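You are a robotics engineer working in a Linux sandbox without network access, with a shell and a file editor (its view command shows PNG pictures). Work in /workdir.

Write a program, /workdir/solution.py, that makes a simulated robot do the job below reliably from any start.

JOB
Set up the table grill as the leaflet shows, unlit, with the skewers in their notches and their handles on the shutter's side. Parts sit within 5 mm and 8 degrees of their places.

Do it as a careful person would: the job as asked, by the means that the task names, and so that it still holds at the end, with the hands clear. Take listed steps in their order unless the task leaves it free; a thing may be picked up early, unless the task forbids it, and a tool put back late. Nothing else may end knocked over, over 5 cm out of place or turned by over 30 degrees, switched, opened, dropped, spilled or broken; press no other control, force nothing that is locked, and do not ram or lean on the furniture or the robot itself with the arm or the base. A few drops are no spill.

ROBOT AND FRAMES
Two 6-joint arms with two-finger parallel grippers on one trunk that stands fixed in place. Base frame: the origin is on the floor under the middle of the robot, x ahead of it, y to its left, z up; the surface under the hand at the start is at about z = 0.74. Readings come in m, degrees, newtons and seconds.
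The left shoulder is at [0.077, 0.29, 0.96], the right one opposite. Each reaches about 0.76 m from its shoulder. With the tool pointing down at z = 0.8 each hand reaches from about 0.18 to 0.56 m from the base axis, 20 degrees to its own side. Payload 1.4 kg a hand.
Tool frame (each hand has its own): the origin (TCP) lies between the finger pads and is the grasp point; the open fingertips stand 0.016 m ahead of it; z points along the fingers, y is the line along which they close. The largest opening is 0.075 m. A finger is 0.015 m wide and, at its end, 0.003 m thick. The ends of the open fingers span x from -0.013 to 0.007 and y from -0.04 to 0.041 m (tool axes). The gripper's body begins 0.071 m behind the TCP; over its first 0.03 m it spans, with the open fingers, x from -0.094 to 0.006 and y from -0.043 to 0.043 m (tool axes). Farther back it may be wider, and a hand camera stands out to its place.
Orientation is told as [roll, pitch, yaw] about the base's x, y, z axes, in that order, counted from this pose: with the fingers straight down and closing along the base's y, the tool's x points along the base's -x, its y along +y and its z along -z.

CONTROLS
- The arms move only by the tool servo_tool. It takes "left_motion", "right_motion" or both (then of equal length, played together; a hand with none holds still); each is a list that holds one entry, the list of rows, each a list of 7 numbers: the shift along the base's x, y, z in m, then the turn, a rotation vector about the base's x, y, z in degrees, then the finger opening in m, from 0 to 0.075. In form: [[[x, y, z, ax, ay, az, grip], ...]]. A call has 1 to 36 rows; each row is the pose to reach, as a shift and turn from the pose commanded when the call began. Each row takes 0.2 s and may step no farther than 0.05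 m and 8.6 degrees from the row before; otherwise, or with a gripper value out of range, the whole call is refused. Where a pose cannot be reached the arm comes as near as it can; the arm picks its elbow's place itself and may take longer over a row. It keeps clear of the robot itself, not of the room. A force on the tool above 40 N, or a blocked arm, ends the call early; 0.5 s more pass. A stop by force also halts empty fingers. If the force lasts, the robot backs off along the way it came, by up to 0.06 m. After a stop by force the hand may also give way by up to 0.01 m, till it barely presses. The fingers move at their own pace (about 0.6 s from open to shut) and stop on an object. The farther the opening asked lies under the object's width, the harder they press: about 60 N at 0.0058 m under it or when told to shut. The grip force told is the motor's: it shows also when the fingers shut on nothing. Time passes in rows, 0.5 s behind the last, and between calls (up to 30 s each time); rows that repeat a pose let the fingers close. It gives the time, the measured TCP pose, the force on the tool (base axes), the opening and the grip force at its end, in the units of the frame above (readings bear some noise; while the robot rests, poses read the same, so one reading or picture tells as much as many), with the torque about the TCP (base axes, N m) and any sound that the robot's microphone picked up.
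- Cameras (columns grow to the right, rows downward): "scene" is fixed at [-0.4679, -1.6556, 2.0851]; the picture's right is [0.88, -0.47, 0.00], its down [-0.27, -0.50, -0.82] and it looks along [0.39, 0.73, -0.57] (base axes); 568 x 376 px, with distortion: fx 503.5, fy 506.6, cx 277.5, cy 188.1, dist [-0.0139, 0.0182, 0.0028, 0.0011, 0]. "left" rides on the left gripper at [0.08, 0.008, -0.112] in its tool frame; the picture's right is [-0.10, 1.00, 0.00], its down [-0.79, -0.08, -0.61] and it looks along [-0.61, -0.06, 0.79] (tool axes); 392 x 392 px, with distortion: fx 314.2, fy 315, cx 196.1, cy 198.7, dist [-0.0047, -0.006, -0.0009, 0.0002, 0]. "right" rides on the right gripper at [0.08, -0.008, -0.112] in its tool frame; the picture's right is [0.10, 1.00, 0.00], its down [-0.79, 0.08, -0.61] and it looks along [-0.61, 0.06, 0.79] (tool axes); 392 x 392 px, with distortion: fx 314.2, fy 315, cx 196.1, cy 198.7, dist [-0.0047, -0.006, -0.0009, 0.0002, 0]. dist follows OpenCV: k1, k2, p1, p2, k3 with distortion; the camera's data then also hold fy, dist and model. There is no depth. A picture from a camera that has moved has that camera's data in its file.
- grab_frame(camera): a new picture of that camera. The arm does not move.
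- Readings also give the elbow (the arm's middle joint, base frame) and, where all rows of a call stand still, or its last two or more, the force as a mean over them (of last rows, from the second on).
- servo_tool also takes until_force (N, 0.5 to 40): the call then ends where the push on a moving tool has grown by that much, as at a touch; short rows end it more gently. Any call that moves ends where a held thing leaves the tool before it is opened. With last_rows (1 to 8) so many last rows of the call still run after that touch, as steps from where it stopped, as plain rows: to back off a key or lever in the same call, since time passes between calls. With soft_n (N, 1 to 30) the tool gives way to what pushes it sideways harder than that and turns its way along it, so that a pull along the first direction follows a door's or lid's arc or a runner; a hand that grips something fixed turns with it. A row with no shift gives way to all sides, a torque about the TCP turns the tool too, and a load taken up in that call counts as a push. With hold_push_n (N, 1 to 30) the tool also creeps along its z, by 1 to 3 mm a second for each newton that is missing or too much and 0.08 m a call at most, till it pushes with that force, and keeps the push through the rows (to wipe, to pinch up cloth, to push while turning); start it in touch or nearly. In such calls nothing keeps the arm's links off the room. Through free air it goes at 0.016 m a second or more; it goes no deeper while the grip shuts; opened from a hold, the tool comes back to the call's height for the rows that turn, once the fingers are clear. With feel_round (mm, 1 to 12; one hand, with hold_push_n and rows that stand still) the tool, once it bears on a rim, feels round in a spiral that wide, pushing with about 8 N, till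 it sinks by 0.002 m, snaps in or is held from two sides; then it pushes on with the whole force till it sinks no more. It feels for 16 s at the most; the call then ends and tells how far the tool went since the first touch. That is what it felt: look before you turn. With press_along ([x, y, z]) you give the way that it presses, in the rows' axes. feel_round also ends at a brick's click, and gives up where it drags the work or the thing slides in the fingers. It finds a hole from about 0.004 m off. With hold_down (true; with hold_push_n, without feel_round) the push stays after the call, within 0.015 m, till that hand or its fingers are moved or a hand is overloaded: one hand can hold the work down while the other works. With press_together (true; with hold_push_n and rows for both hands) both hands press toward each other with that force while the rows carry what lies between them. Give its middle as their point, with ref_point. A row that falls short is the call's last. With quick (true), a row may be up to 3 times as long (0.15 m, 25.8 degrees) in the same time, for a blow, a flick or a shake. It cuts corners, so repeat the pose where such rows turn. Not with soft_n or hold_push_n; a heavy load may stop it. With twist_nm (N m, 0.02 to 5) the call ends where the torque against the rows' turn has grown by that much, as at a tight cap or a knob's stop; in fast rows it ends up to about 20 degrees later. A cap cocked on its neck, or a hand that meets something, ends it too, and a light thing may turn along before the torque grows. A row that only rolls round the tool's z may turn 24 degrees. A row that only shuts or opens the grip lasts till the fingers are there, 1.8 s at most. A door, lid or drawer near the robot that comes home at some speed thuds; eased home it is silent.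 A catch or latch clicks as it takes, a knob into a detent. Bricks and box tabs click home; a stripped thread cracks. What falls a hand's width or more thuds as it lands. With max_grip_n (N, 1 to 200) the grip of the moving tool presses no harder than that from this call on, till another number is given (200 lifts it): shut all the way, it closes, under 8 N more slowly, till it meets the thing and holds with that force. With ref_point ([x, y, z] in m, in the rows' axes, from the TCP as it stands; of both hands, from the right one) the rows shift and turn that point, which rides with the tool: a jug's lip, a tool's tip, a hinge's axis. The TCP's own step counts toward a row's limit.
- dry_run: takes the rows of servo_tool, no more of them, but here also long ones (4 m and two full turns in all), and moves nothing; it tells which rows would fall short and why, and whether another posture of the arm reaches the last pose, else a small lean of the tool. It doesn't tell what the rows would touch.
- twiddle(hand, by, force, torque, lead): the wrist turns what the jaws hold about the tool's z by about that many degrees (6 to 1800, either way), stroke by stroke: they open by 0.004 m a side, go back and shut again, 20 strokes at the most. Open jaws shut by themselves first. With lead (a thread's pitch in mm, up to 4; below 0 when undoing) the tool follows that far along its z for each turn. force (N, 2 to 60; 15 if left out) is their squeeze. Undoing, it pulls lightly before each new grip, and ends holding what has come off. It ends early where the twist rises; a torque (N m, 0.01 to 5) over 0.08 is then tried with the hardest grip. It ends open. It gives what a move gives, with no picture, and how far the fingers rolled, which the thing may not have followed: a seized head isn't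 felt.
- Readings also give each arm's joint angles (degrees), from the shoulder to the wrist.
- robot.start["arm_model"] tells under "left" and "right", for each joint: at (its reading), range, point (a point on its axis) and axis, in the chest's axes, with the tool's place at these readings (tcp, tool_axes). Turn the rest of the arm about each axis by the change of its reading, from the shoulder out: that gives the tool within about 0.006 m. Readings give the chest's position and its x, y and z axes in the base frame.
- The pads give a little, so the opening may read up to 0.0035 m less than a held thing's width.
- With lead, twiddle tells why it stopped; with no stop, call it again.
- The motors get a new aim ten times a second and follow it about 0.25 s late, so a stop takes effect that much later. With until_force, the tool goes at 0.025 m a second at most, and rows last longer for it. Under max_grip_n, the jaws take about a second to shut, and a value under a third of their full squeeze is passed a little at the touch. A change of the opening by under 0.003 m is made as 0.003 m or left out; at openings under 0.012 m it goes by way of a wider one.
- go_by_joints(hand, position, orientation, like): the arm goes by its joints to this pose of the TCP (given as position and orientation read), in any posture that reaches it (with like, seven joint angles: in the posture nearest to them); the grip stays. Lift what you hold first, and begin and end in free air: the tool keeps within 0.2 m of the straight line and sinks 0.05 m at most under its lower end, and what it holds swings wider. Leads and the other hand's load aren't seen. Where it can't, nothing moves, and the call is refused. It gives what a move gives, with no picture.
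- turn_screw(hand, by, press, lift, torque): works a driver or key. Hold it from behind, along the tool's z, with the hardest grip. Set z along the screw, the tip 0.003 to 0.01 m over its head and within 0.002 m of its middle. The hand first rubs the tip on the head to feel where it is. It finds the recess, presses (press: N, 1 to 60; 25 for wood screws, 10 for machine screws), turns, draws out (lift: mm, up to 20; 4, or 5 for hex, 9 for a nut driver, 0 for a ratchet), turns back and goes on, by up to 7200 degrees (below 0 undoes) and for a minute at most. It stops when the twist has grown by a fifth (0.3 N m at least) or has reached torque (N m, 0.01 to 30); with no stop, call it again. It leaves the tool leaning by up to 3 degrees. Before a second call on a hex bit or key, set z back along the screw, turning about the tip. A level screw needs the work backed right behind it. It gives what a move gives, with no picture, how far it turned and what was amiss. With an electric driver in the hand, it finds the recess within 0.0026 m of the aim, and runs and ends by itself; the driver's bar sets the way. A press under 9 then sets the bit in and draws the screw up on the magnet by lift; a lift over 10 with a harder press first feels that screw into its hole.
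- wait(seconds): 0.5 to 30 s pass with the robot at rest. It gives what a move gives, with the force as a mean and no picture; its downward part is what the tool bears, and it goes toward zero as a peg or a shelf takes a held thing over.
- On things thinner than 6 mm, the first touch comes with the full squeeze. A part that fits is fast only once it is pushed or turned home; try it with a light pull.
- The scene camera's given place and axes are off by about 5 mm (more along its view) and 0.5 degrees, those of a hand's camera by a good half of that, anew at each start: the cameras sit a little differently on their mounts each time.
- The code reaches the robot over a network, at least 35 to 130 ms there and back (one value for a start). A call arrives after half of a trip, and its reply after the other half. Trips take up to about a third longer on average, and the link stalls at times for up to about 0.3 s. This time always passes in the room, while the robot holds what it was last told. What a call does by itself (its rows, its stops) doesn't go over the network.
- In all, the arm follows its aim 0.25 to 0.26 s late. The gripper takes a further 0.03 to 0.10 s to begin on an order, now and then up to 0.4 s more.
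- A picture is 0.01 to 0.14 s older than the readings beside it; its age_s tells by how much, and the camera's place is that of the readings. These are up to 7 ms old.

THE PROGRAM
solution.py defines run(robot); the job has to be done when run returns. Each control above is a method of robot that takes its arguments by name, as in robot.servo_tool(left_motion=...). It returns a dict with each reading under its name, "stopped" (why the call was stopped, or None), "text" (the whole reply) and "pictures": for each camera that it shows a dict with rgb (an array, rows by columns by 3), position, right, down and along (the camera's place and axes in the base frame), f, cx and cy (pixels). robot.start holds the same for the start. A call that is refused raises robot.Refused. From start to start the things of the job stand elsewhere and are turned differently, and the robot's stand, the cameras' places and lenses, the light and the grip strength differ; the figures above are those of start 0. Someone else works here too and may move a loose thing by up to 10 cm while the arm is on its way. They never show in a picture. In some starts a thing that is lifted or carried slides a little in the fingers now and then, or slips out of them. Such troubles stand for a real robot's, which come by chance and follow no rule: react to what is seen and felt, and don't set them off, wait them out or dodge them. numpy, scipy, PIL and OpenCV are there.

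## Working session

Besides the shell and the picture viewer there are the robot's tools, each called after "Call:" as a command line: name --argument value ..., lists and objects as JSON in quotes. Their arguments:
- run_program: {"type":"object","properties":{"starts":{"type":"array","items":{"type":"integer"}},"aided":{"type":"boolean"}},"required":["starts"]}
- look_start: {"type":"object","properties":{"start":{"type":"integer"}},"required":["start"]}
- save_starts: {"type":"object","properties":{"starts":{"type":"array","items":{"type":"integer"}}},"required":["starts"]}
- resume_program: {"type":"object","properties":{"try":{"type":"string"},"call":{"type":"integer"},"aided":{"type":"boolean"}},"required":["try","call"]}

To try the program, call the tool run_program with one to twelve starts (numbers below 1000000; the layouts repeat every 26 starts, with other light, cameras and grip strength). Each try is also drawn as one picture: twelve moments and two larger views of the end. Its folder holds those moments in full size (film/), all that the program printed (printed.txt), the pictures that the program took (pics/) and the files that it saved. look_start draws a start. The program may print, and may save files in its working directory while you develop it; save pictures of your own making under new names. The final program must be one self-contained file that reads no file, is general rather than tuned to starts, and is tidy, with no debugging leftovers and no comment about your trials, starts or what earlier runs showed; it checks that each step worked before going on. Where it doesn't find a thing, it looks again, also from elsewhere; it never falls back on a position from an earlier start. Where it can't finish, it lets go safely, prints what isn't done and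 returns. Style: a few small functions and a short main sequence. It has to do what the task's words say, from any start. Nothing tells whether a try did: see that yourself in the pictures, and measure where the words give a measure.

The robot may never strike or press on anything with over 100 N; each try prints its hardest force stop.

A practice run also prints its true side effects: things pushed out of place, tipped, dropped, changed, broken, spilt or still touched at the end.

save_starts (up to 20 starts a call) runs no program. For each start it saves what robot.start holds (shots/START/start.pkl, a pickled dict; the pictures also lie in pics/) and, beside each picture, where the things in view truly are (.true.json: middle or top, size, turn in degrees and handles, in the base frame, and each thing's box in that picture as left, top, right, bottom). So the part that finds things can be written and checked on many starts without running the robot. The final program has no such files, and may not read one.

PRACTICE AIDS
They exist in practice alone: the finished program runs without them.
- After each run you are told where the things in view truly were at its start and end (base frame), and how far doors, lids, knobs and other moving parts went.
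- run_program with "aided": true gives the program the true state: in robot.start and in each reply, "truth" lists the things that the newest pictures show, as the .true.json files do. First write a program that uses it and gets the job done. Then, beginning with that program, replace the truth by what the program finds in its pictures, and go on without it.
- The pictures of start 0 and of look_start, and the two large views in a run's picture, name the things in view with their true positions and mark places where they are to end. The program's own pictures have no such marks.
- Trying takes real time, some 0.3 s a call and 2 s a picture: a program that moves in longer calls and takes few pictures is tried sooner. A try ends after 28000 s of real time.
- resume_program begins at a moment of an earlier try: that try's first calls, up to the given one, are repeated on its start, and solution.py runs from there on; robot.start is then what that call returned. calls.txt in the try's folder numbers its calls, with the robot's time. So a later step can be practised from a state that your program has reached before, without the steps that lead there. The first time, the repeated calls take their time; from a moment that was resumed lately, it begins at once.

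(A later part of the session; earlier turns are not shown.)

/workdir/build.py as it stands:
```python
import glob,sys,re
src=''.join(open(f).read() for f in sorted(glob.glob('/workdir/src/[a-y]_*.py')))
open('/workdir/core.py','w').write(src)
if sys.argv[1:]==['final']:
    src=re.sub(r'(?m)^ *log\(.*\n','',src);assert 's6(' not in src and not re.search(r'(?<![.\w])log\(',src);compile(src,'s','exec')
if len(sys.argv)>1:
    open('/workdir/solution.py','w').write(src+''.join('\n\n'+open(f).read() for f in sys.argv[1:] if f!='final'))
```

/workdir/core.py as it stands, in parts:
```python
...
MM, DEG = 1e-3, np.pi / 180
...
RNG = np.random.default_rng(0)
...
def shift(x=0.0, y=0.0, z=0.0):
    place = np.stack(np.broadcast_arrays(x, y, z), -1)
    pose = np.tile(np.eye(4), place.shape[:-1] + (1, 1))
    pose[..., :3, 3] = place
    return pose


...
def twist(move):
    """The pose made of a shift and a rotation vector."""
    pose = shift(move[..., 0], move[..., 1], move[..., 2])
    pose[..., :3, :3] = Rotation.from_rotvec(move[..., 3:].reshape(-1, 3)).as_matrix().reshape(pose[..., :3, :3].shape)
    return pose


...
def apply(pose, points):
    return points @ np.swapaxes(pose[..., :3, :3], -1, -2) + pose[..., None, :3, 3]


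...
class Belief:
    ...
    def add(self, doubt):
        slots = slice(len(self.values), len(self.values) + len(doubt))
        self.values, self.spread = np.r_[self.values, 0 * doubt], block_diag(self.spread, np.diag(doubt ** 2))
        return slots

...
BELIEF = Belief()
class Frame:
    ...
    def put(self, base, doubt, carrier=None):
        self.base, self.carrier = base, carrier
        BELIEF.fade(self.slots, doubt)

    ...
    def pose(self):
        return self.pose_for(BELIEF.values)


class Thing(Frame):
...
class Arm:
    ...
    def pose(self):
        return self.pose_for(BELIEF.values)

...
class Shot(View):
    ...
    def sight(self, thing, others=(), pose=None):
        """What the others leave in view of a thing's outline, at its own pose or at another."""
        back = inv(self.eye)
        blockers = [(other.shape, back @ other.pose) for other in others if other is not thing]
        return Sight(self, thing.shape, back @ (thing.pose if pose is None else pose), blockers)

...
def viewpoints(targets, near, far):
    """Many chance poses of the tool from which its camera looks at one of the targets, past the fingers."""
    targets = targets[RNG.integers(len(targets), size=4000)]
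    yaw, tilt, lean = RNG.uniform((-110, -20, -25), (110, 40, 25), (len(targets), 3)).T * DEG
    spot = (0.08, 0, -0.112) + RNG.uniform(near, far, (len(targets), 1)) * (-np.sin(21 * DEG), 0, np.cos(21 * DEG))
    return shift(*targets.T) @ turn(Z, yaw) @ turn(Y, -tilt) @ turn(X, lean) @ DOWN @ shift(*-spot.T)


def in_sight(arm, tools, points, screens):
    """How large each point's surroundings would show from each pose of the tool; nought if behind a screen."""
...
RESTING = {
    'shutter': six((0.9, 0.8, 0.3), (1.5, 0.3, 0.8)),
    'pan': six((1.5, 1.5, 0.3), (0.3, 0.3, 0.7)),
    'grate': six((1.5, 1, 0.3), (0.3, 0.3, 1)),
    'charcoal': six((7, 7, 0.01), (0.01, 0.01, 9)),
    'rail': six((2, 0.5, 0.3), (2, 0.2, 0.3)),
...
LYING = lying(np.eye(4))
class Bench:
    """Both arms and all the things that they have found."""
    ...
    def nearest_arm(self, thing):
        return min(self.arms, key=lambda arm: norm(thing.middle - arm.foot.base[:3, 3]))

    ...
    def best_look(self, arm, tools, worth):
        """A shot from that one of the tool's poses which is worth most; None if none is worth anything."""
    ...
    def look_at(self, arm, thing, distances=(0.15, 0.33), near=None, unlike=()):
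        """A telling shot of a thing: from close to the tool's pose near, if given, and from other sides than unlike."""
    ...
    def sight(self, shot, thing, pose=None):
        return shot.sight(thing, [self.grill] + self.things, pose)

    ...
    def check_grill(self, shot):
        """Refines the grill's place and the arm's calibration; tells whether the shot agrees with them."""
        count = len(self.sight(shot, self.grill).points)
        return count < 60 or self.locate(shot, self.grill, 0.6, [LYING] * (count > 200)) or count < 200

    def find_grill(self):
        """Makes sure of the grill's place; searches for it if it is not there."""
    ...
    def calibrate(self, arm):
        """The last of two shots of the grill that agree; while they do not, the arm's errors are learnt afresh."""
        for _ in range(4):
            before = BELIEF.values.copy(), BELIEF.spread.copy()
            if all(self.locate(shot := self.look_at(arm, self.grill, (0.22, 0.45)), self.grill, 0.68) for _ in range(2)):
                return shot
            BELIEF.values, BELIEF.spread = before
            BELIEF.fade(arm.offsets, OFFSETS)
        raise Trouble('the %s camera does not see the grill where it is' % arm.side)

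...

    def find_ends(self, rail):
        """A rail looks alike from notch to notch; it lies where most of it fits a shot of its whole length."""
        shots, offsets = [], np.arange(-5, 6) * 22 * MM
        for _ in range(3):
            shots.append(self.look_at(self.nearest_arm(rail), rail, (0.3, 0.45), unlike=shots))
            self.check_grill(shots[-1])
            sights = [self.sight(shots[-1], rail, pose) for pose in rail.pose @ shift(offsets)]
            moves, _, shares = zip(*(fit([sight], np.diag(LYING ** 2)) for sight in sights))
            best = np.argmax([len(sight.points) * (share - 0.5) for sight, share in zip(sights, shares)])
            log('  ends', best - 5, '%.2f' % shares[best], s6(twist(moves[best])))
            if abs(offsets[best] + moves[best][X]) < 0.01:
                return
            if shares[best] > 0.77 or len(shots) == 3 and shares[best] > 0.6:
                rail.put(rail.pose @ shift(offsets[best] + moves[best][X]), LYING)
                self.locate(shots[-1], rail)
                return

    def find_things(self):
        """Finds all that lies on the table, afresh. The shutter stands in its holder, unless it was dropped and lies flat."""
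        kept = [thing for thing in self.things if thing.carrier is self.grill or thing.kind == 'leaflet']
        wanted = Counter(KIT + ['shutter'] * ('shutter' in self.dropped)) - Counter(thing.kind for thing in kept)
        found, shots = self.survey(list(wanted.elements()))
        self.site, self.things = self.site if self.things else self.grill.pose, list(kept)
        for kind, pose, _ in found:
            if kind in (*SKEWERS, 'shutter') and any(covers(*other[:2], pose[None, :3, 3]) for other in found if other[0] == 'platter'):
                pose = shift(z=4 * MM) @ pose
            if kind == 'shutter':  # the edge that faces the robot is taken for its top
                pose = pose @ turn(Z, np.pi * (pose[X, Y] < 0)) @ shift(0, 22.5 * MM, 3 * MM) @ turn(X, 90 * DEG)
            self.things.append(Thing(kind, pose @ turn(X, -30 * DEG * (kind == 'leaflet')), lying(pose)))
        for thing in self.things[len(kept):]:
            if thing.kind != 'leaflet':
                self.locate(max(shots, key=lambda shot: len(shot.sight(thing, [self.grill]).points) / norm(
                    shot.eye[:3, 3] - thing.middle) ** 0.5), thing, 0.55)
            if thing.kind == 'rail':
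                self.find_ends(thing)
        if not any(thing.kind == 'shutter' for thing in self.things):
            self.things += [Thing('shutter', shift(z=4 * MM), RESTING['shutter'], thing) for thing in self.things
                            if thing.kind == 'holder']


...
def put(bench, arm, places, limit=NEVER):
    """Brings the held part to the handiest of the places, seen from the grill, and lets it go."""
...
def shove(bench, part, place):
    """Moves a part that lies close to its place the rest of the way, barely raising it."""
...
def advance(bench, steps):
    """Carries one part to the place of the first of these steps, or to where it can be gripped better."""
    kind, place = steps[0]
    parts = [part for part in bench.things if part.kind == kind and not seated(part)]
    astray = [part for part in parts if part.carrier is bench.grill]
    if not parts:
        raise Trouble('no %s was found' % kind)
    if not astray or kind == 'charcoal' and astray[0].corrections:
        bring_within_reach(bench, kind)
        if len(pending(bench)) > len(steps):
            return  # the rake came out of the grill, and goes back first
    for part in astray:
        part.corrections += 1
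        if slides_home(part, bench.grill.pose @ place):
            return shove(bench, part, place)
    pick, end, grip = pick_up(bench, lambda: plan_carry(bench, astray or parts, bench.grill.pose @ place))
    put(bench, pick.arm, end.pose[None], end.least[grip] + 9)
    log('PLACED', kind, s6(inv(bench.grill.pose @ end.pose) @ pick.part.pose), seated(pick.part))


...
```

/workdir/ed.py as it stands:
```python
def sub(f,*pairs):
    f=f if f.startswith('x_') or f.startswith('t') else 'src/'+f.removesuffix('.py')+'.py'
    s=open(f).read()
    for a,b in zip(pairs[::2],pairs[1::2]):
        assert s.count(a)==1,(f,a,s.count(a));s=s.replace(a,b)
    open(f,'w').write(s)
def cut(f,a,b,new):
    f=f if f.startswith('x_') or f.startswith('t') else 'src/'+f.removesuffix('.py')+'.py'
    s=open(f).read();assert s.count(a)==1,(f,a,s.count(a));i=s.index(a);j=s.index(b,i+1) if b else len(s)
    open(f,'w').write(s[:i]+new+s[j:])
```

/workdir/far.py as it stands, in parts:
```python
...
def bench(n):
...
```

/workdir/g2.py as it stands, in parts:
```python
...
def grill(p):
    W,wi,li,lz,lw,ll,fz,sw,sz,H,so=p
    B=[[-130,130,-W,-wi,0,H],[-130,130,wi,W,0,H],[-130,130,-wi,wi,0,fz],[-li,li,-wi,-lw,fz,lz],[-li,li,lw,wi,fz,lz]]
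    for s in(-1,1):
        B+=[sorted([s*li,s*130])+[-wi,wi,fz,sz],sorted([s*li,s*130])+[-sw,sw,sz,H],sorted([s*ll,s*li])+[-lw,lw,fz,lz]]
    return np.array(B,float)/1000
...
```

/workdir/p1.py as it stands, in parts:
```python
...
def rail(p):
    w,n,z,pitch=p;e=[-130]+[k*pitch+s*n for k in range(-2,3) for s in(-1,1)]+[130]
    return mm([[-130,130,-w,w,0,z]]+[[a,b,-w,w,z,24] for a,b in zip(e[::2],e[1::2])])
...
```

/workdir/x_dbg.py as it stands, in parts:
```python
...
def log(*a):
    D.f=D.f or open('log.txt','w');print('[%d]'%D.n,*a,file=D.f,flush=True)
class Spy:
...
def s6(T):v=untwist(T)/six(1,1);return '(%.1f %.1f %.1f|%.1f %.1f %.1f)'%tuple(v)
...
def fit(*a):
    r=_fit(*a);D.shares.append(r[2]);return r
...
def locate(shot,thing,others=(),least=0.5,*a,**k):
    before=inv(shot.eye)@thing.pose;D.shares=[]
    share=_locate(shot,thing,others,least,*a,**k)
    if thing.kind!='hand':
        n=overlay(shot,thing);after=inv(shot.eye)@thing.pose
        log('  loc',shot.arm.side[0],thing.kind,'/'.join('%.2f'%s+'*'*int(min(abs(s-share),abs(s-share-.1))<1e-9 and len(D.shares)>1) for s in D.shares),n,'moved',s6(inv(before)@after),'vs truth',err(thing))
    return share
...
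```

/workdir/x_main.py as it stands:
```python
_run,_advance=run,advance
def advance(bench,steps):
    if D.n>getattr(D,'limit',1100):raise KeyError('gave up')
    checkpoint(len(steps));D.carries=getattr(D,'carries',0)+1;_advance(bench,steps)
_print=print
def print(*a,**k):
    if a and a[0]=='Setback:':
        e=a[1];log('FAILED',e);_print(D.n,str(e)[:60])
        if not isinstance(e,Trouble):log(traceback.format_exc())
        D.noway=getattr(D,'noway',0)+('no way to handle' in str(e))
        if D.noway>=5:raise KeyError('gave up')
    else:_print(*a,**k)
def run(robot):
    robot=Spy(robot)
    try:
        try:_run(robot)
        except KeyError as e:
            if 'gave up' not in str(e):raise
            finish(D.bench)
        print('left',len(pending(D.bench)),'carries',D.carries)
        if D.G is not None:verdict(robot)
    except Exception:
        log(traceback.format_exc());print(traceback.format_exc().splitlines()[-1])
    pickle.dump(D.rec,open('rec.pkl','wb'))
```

View /workdir/view/a.png

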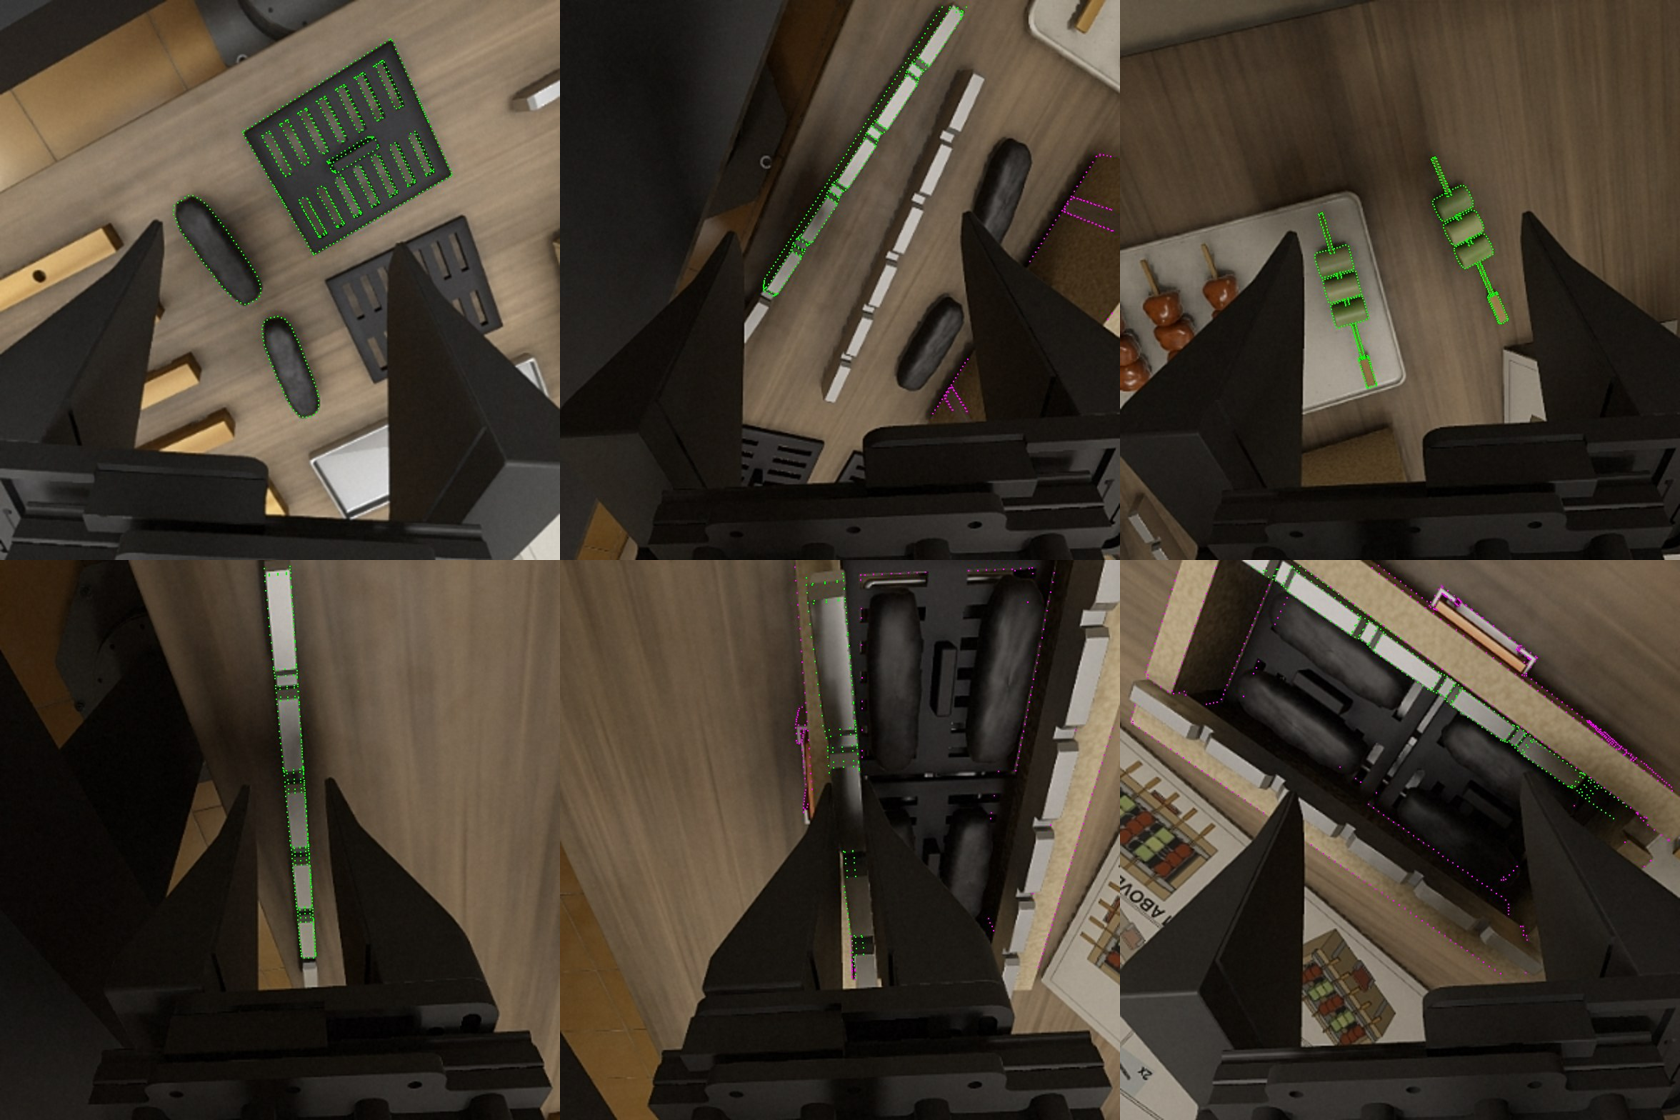

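```bash
cd /workdir; cat > e45.py <<'EOF'
from ed import *
cut('f_bench',"    def find_ends(","    def find_things(",'''    def find_ends(self, rail):
        """A rail looks alike from notch to notch; it lies where clearly most of it fits a shot of both its ends."""
        arm, offsets, surest = self.nearest_arm(rail), np.arange(-5, 6) * 22 * MM, 0
        for _ in range(4):
            spots = apply(rail.pose, np.array([(x * side, 0, 24) for x in range(85, 180, 10) for side in (-1, 1)]) * MM)
            screens = [self.screens()[0], (self.grill.shape.cores, self.grill.pose)]
            shot = self.best_look(arm, viewpoints(rail.middle + RNG.normal(size=(50, 3)) * (0.04, 0.04, 0), 0.28, 0.46),
                                  lambda tools: np.mean(in_sight(arm, tools, spots, screens) ** 0.1, 1) ** 4)
            if not shot:
                return
            self.check_grill(shot)
            sights = [self.sight(shot, rail, pose) for pose in rail.pose @ shift(offsets)]
            moves, _, shares = map(np.array, zip(*(fit([sight], np.diag(LYING ** 2)) for sight in sights)))
            moves[:, X] += offsets
            merits = [len(self.sight(shot, rail, rail.pose @ shift(x)).points) for x in moves[:, X]] * (shares - 0.5)
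            best = merits.argmax()
            lead = merits[best] - merits[abs(moves[:, X] - moves[best, X]) > 0.015].max()
            log('  ends', '%.2f lead %.0f' % (shares[best], lead), s6(twist(moves[best])), merits.round())
            if shares[best] > 0.68 and lead > surest and abs(moves[best, X]) > 0.01:
                rail.put(rail.base @ twist(BELIEF.values[rail.slots]) @ shift(moves[best, X]), LYING, rail.carrier)
                self.locate(shot, rail)
            surest = max(surest, lead * (shares[best] > 0.68))
            if surest > 20:
                return

    def find_shutter(self):
        """The shutter stands in its holder, unless it was dropped and a close look finds the holder empty."""
        others = [thing for thing in self.things if thing.kind != 'shutter']
        for holder in [thing for thing in others if thing.kind == 'holder']:
            shutter, flat = Thing('shutter', shift(z=4 * MM), RESTING['shutter'], holder), self.things
            self.things = others + [shutter]
            for _ in range(2):
                shot = 'shutter' in self.dropped and self.look_at(self.nearest_arm(holder), shutter)
                if not shot or self.locate(shot, holder, 0.6, [LYING]) and self.locate(shot, shutter, 0.72):
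                    return
            self.things = flat

''')
sub('f_bench','''afresh. The shutter stands in its holder, unless it was dropped and lies flat."""''','''afresh."""''',
"""        if not any(thing.kind == 'shutter' for thing in self.things):
            self.things += [Thing('shutter', shift(z=4 * MM), RESTING['shutter'], thing) for thing in self.things
                            if thing.kind == 'holder']
""","""        if not any(thing.kind == 'shutter' for thing in kept):
            self.find_shutter()
""")
sub('j_main',"""            return shove(bench, part, place)
""","""            return shove(bench, part, place)
        if kind == 'rail':
            bench.find_ends(part)
""")
EOF
PYTHONPATH=. python e45.py; cat > x_ends.py <<'EOF'
def run(robot):
    robot=Spy(robot);b=Bench(robot);b.find_grill();b.dropped.add('shutter');b.find_things()
    rails=[t for t in b.things if t.kind=='rail'];print([(t.middle*1000).round() for t in rails],[getattr(t.carrier,'kind',None) for t in b.things if t.kind=='shutter'])
    for t,d in zip(rails,(.044,-.044)):
        t.put(t.pose@shift(d),LYING);b.find_ends(t)
    print([(t.middle*1000).round() for t in rails])
EOF
python build.py x_dbg.py x_ends.py
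```

```text
(no output)
```

Call:
run_program --starts '[94743,13398,81670,586]' --aided true

```text
start 94743: the program ran to its end; ended at 279 s after 119 calls; force stops 0; side effects: none; picture: runs/032_start94743/film.png
truly, at the start (base frame, m): ash pan middle [0.523, -0.204, 0.752], turned -89.0 degrees; fire grate middle [0.279, -0.176, 0.752], turned -86.0 degrees; fire grate middle [0.402, -0.173, 0.752], turned -90.0 degrees; charcoal stick middle [0.298, -0.285, 0.751], turned 7.0 degrees; charcoal stick middle [0.403, -0.28, 0.751], turned -5.0 degrees; charcoal stick middle [0.345, 0.131, 0.751], turned -78.0 degrees; charcoal stick middle [0.359, 0.007, 0.751], turned -90.0 degrees; vent shutter middle [0.26, 0.332, 0.766], turned -86.0 degrees; skewer rail middle [0.233, 0.091, 0.752], turned 81.0 degrees; skewer rail middle [0.291, 0.065, 0.752], turned -86.0 degrees; chicken skewer middle [0.332, 0.329, 0.754], turned 0.0 degrees; leek skewer middle [0.643, 0.352, 0.75], turned 13.0 degrees; chicken skewer middle [0.38, 0.329, 0.754], turned 0.0 degrees; leek skewer middle [0.524, 0.33, 0.754], turned 0.0 degrees; chicken skewer middle [0.428, 0.33, 0.754], turned 0.0 degrees; clay table grill middle [0.46, 0.063, 0.79], turned -90.0 degrees
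truly, at the end (base frame, m): ash pan middle [0.523, -0.204, 0.752], turned -89.0 degrees; fire grate middle [0.279, -0.176, 0.752], turned -86.0 degrees; fire grate middle [0.402, -0.173, 0.752], turned -90.0 degrees; charcoal stick middle [0.298, -0.285, 0.751], turned 7.0 degrees; charcoal stick middle [0.403, -0.28, 0.751], turned -5.0 degrees; charcoal stick middle [0.345, 0.131, 0.751], turned -78.0 degrees; charcoal stick middle [0.359, 0.007, 0.751], turned -90.0 degrees; vent shutter middle [0.26, 0.332, 0.766], turned -86.0 degrees; skewer rail middle [0.233, 0.091, 0.752], turned 81.0 degrees; skewer rail middle [0.291, 0.065, 0.752], turned -86.0 degrees; chicken skewer middle [0.332, 0.329, 0.754], turned 0.0 degrees; leek skewer middle [0.643, 0.352, 0.75], turned 13.0 degrees; chicken skewer middle [0.38, 0.329, 0.754], turned 0.0 degrees; leek skewer middle [0.524, 0.33, 0.754], turned 0.0 degrees; chicken skewer middle [0.428, 0.33, 0.754], turned 0.0 degrees; shutter holder middle [0.26, 0.332, 0.748], turned -86.0 degrees
[array([230.,  91., 752.]), array([289.,  66., 752.])] ['holder']
[array([231.,  91., 752.]), array([289.,  66., 752.])]

start 13398: the program ran to its end; ended at 316 s after 125 calls; force stops 0; side effects: none; picture: runs/032_start13398/film.png
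truly, at the start (base frame, m): ash pan middle [0.727, -0.308, 0.752], turned -81.0 degrees; fire grate middle [0.428, -0.236, 0.752], turned -87.0 degrees; fire grate middle [0.561, -0.264, 0.752], turned -81.0 degrees; charcoal stick middle [0.415, -0.363, 0.751], turned 5.0 degrees; charcoal stick middle [0.586, -0.395, 0.751], turned -25.0 degrees; charcoal stick middle [0.509, 0.039, 0.751], turned -88.0 degrees; charcoal stick middle [0.506, -0.069, 0.751], turned -93.0 degrees; vent shutter middle [0.414, 0.271, 0.766], turned -107.0 degrees; skewer rail middle [0.402, -0.018, 0.752], turned -90.0 degrees; skewer rail middle [0.455, -0.017, 0.752], turned -85.0 degrees; chicken skewer middle [0.49, 0.226, 0.754], turned 0.0 degrees; leek skewer middle [0.608, 0.225, 0.754], turned 175.0 degrees; chicken skewer middle [0.538, 0.226, 0.754], turned 0.0 degrees; leek skewer middle [0.682, 0.226, 0.754], turned 0.0 degrees; chicken skewer middle [0.75, 0.158, 0.75], turned -171.0 degrees; shutter holder middle [0.414, 0.271, 0.748], turned -107.0 degrees
truly, at the end (base frame, m): ash pan middle [0.727, -0.308, 0.752], turned -81.0 degrees; fire grate middle [0.428, -0.236, 0.752], turned -87.0 degrees; fire grate middle [0.561, -0.264, 0.752], turned -81.0 degrees; charcoal stick middle [0.415, -0.363, 0.751], turned 5.0 degrees; charcoal stick middle [0.586, -0.395, 0.751], turned -25.0 degrees; charcoal stick middle [0.509, 0.039, 0.751], turned -88.0 degrees; charcoal stick middle [0.506, -0.069, 0.751], turned -93.0 degrees; vent shutter middle [0.414, 0.271, 0.766], turned -107.0 degrees; skewer rail middle [0.402, -0.018, 0.752], turned -90.0 degrees; skewer rail middle [0.455, -0.017, 0.752], turned -85.0 degrees; chicken skewer middle [0.49, 0.226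, 0.754], turned 0.0 degrees; leek skewer middle [0.608, 0.225, 0.754], turned 175.0 degrees; chicken skewer middle [0.538, 0.226, 0.754], turned 0.0 degrees; leek skewer middle [0.682, 0.226, 0.754], turned 0.0 degrees; chicken skewer middle [0.75, 0.158, 0.75], turned -171.0 degrees; shutter holder middle [0.414, 0.271, 0.748], turned -107.0 degrees
[array([409., -25., 752.]), array([461., -24., 752.])] ['holder']
[array([408., -26., 752.]), array([460., -26., 752.])]

start 81670: the program ran to its end; ended at 310 s after 129 calls; force stops 0; side effects: none; picture: runs/032_start81670/film.png
truly, at the start (base frame, m): ash pan middle [0.55, -0.053, 0.752], turned -84.0 degrees; fire grate middle [0.292, -0.005, 0.752], turned -91.0 degrees; fire grate middle [0.411, -0.007, 0.752], turned -92.0 degrees; charcoal stick middle [0.278, -0.105, 0.751], turned -13.0 degrees; charcoal stick middle [0.316, 0.091, 0.751], turned -5.0 degrees; charcoal stick middle [0.61, 0.264, 0.751], turned -62.0 degrees; charcoal stick middle [0.582, 0.119, 0.751], turned -98.0 degrees; vent shutter middle [0.27, 0.527, 0.766], turned -91.0 degrees; skewer rail middle [0.265, 0.278, 0.752], turned -87.0 degrees; skewer rail middle [0.218, 0.231, 0.752], turned -85.0 degrees; chicken skewer middle [0.338, 0.45, 0.754], turned 180.0 degrees; leek skewer middle [0.493, 0.483, 0.754], turned 5.0 degrees; chicken skewer middle [0.397, 0.476, 0.754], turned 5.0 degrees; leek skewer middle [0.609, 0.57, 0.75], turned -119.0 degrees; chicken skewer middle [0.445, 0.48, 0.754], turned 5.0 degrees; shutter holder middle [0.27, 0.527, 0.748], turned -91.0 degrees
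truly, at the end (base frame, m): ash pan middle [0.55, -0.053, 0.752], turned -84.0 degrees; fire grate middle [0.292, -0.005, 0.752], turned -91.0 degrees; fire grate middle [0.411, -0.007, 0.752], turned -92.0 degrees; charcoal stick middle [0.278, -0.105, 0.751], turned -13.0 degrees; charcoal stick middle [0.316, 0.091, 0.751], turned -5.0 degrees; charcoal stick middle [0.61, 0.264, 0.751], turned -62.0 degrees; charcoal stick middle [0.582, 0.119, 0.751], turned -98.0 degrees; vent shutter middle [0.27, 0.527, 0.766], turned -91.0 degrees; skewer rail middle [0.265, 0.278, 0.752], turned -87.0 degrees; skewer rail middle [0.218, 0.231, 0.752], turned -85.0 degrees; chicken skewer middle [0.338, 0.45, 0.754], turned 180.0 degrees; leek skewer middle [0.493, 0.483, 0.754], turned 5.0 degrees; chicken skewer middle [0.397, 0.476, 0.754], turned 5.0 degrees; leek skewer middle [0.609, 0.57, 0.75], turned -119.0 degrees; chicken skewer middle [0.445, 0.48, 0.754], turned 5.0 degrees; clay table grill middle [0.46, 0.213, 0.79], turned -90.0 degrees
[array([199., 235., 752.]), array([246., 282., 752.])] ['holder']
[array([198., 233., 752.]), array([245., 281., 752.])]

start 586: the program ran to its end; ended at 250 s after 91 calls; force stops 0; side effects: none; picture: runs/032_start586/film.png
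truly, at the start (base frame, m): ash pan middle [0.514, 0.472, 0.752], turned -46.0 degrees; fire grate middle [0.409, 0.134, 0.752], turned -18.0 degrees; fire grate middle [0.533, 0.238, 0.752], turned -39.0 degrees; charcoal stick middle [0.467, -0.002, 0.751], turned -43.0 degrees; charcoal stick middle [0.663, 0.291, 0.751], turned 85.0 degrees; charcoal stick middle [0.229, 0.404, 0.751], turned -45.0 degrees; charcoal stick middle [0.593, 0.339, 0.751], turned 53.0 degrees; vent shutter middle [0.044, 0.477, 0.766], turned -40.0 degrees; skewer rail middle [0.224, 0.286, 0.752], turned -42.0 degrees; skewer rail middle [0.254, 0.321, 0.752], turned -42.0 degrees; chicken skewer middle [0.093, 0.538, 0.754], turned 44.0 degrees; leek skewer middle [0.194, 0.645, 0.754], turned -130.0 degrees; chicken skewer middle [0.127, 0.571, 0.754], turned 44.0 degrees; leek skewer middle [0.319, 0.674, 0.75], turned -126.0 degrees; chicken skewer middle [0.162, 0.604, 0.754], turned 44.0 degrees; shutter holder middle [0.044, 0.477, 0.748], turned -40.0 degrees
truly, at the end (base frame, m): ash pan middle [0.514, 0.472, 0.752], turned -46.0 degrees; fire grate middle [0.409, 0.134, 0.752], turned -18.0 degrees; fire grate middle [0.533, 0.238, 0.752], turned -39.0 degrees; charcoal stick middle [0.467, -0.002, 0.751], turned -43.0 degrees; charcoal stick middle [0.663, 0.291, 0.751], turned 85.0 degrees; charcoal stick middle [0.229, 0.404, 0.751], turned -45.0 degrees; charcoal stick middle [0.593, 0.339, 0.751], turned 53.0 degrees; skewer rail middle [0.224, 0.286, 0.752], turned -42.0 degrees; skewer rail middle [0.254, 0.321, 0.752], turned -42.0 degrees; chicken skewer middle [0.093, 0.538, 0.754], turned 44.0 degrees; leek skewer middle [0.194, 0.645, 0.754], turned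 -130.0 degrees; chicken skewer middle [0.127, 0.571, 0.754], turned 44.0 degrees; leek skewer middle [0.319, 0.674, 0.75], turned -126.0 degrees; chicken skewer middle [0.162, 0.604, 0.754], turned 44.0 degrees; clay table grill middle [0.387, 0.405, 0.79], turned -45.0 degrees; skewer platter middle [0.163, 0.604, 0.744], turned -46.0 degrees
[array([251., 317., 752.]), array([221., 281., 752.])] ['holder']
[array([250., 317., 752.]), array([220., 282., 752.])]
```

```bash
cd /workdir; for r in runs/032_*; do echo $r; grep -hE " ends|loc . (shutter|holder)" $r/log.txt | cut -c1-140; done
```

```text
runs/032_start13398
[114]   ends 0.89 lead 39 (1.0 -0.6 -0.0|-0.2 -0.0 0.1) [ 78.  84. 121. 122. 169. 170. 168. 127. 131.  99.  93.]
[116]   ends 0.81 lead 48 (1.4 -1.2 -0.0|-0.4 0.1 0.3) [ 45.  53.  79.  87. 133. 134. 135.  78.  75.  39.  43.]
[116]   loc l holder 0.74 195 moved (1.5 -0.5 0.0|-0.1 -0.1 -0.3) vs truth 
[119]   loc l holder 0.83*/0.80 114 moved (0.7 -1.2 0.3|-0.1 0.1 0.0) vs truth [-2.6 -0.2  0.8] tilt 0
[119]   loc l shutter 0.94 125 moved (0.0 -0.1 0.4|0.3 0.1 -0.1) vs truth [-2.6 -0.   1.4] tilt 0
[122]   ends 0.85 lead 37 (-43.8 -0.7 0.1|0.1 0.1 -0.1) [108. 116. 152. 152. 149.  96.  92.  60.  50.  41.  39.]
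[125]   ends 0.76 lead 23 (46.3 -1.1 0.1|-0.4 -0.2 0.2) [  4.   5.  29.  31.  76.  82. 114. 115. 114.  76.  92.]
runs/032_start586
[83]   ends 0.80 lead 45 (-1.4 -0.2 0.1|0.1 0.2 -0.1) [ 72.  77.  78.  82.  96. 126. 124.  65.  65.  38.  35.]
[85]   ends 0.75 lead 40 (-0.4 -1.1 0.1|-0.0 0.2 0.3) [ 19.  31.  49.  48. 107. 106. 107.  62.  67.  35.  29.]
[85]   loc l holder 0.68 190 moved (5.0 -1.5 0.0|-0.3 -0.1 -0.1) vs truth 
[87]   loc l holder 0.97 125 moved (-0.6 1.2 0.1|0.3 -0.1 -0.2) vs truth [-1.9 -0.2  0.7] tilt 0
[87]   loc l shutter 0.94 124 moved (-0.2 -0.3 0.7|-0.3 0.1 -0.7) vs truth [-2.  -0.3  1.5] tilt 0
[89]   ends 0.74 lead 24 (-45.2 -0.6 0.1|-0.1 0.2 0.1) [ 72.  69.  95.  97.  96.  56.  60.  18.   0.   3. -25.]
[91]   ends 0.76 lead 31 (42.5 -0.3 0.1|0.2 0.2 0.3) [-33. -35.  16.  18.  63.  62. 109. 109.  48.  77.  70.]
runs/032_start81670
[119]   ends 0.82 lead 51 (1.0 -1.1 0.1|-0.3 -0.1 0.0) [ 42.  41.  35.  80. 138. 133. 130.  87.  85.  49.  51.]
[121]   ends 0.82 lead 43 (0.7 -0.8 0.0|-0.1 -0.0 0.1) [ 55.  63.  96.  93. 139. 140. 137.  90.  86.  70.  71.]
[121]   loc l holder 0.96 182 moved (2.7 0.3 0.5|-0.0 0.0 -0.7) vs truth 
[123]   loc l holder 0.94 89 moved (-1.6 -2.1 -1.4|0.5 0.2 -0.0) vs truth [-0.9 -1.7  0.2] tilt 0
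[123]   loc l shutter 0.88 120 moved (0.4 -1.1 0.7|-0.5 0.1 0.3) vs truth [-0.5 -2.4  1. ] tilt 0
[125]   ends 0.93 lead 18 (-42.8 -1.7 0.1|0.0 0.0 0.0) [110. 137. 131. 154. 152. 122. 122.  97.  91.  68.  69.]
[127]   ends 0.94 lead 49 (0.6 -0.6 0.2|-0.3 0.3 0.1) [106. 105. 130. 133. 139. 189. 187. 109. 102.  59.  51.]
[129]   ends 0.90 lead 47 (45.3 -0.4 0.1|0.2 0.2 0.1) [ 60.  56.  61.  75. 109. 113. 154. 160. 159. 101. 101.]
runs/032_start94743
[111]   ends 0.89 lead 63 (-0.7 -0.4 0.2|-0.2 0.3 0.1) [ 64.  63.  92.  99. 162. 158. 156.  84.  81.  46.  50.]
[113]   ends 0.76 lead 37 (0.9 -0.2 0.1|-0.1 -0.0 -0.2) [ 42.  46.  61.  63. 101. 100. 101.  64.  64.  44.  39.]
[113]   loc l holder 0.91 188 moved (0.1 1.4 0.5|-0.4 0.0 -1.6) vs truth [-3.7 -0.5  0.6] tilt 0
[115]   loc l holder 0.98 124 moved (1.7 1.6 0.3|0.4 0.1 -0.0) vs truth [-3.  -0.7  0.7] tilt 0
[115]   loc l shutter 0.97 123 moved (0.3 -0.6 0.8|-0.4 0.2 0.1) vs truth [-2.6 -0.8  1.6] tilt 0
[117]   ends 0.87 lead 34 (-44.2 -0.8 0.0|-0.3 0.1 -0.1) [110. 119. 152. 153. 150.  91.  92.  42.  42.  22.  15.]
[119]   ends 0.79 lead 41 (44.4 -0.6 0.0|0.0 -0.1 -0.2) [ 15.  14.  28.  27.  84.  80. 121. 125. 125.  74.  76.]
```

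```bash
cd /workdir; python build.py x_dbg.py x_main.py; cp -r src /tmp/src_033; python -c "
import random;r=random.SystemRandom();print([ (n,n%26) for n in r.sample(range(1000,100000),7)])"
```

```text
[(52229, 21), (21907, 15), (61821, 19), (33086, 14), (84186, 24), (91738, 10), (21195, 5)]
```

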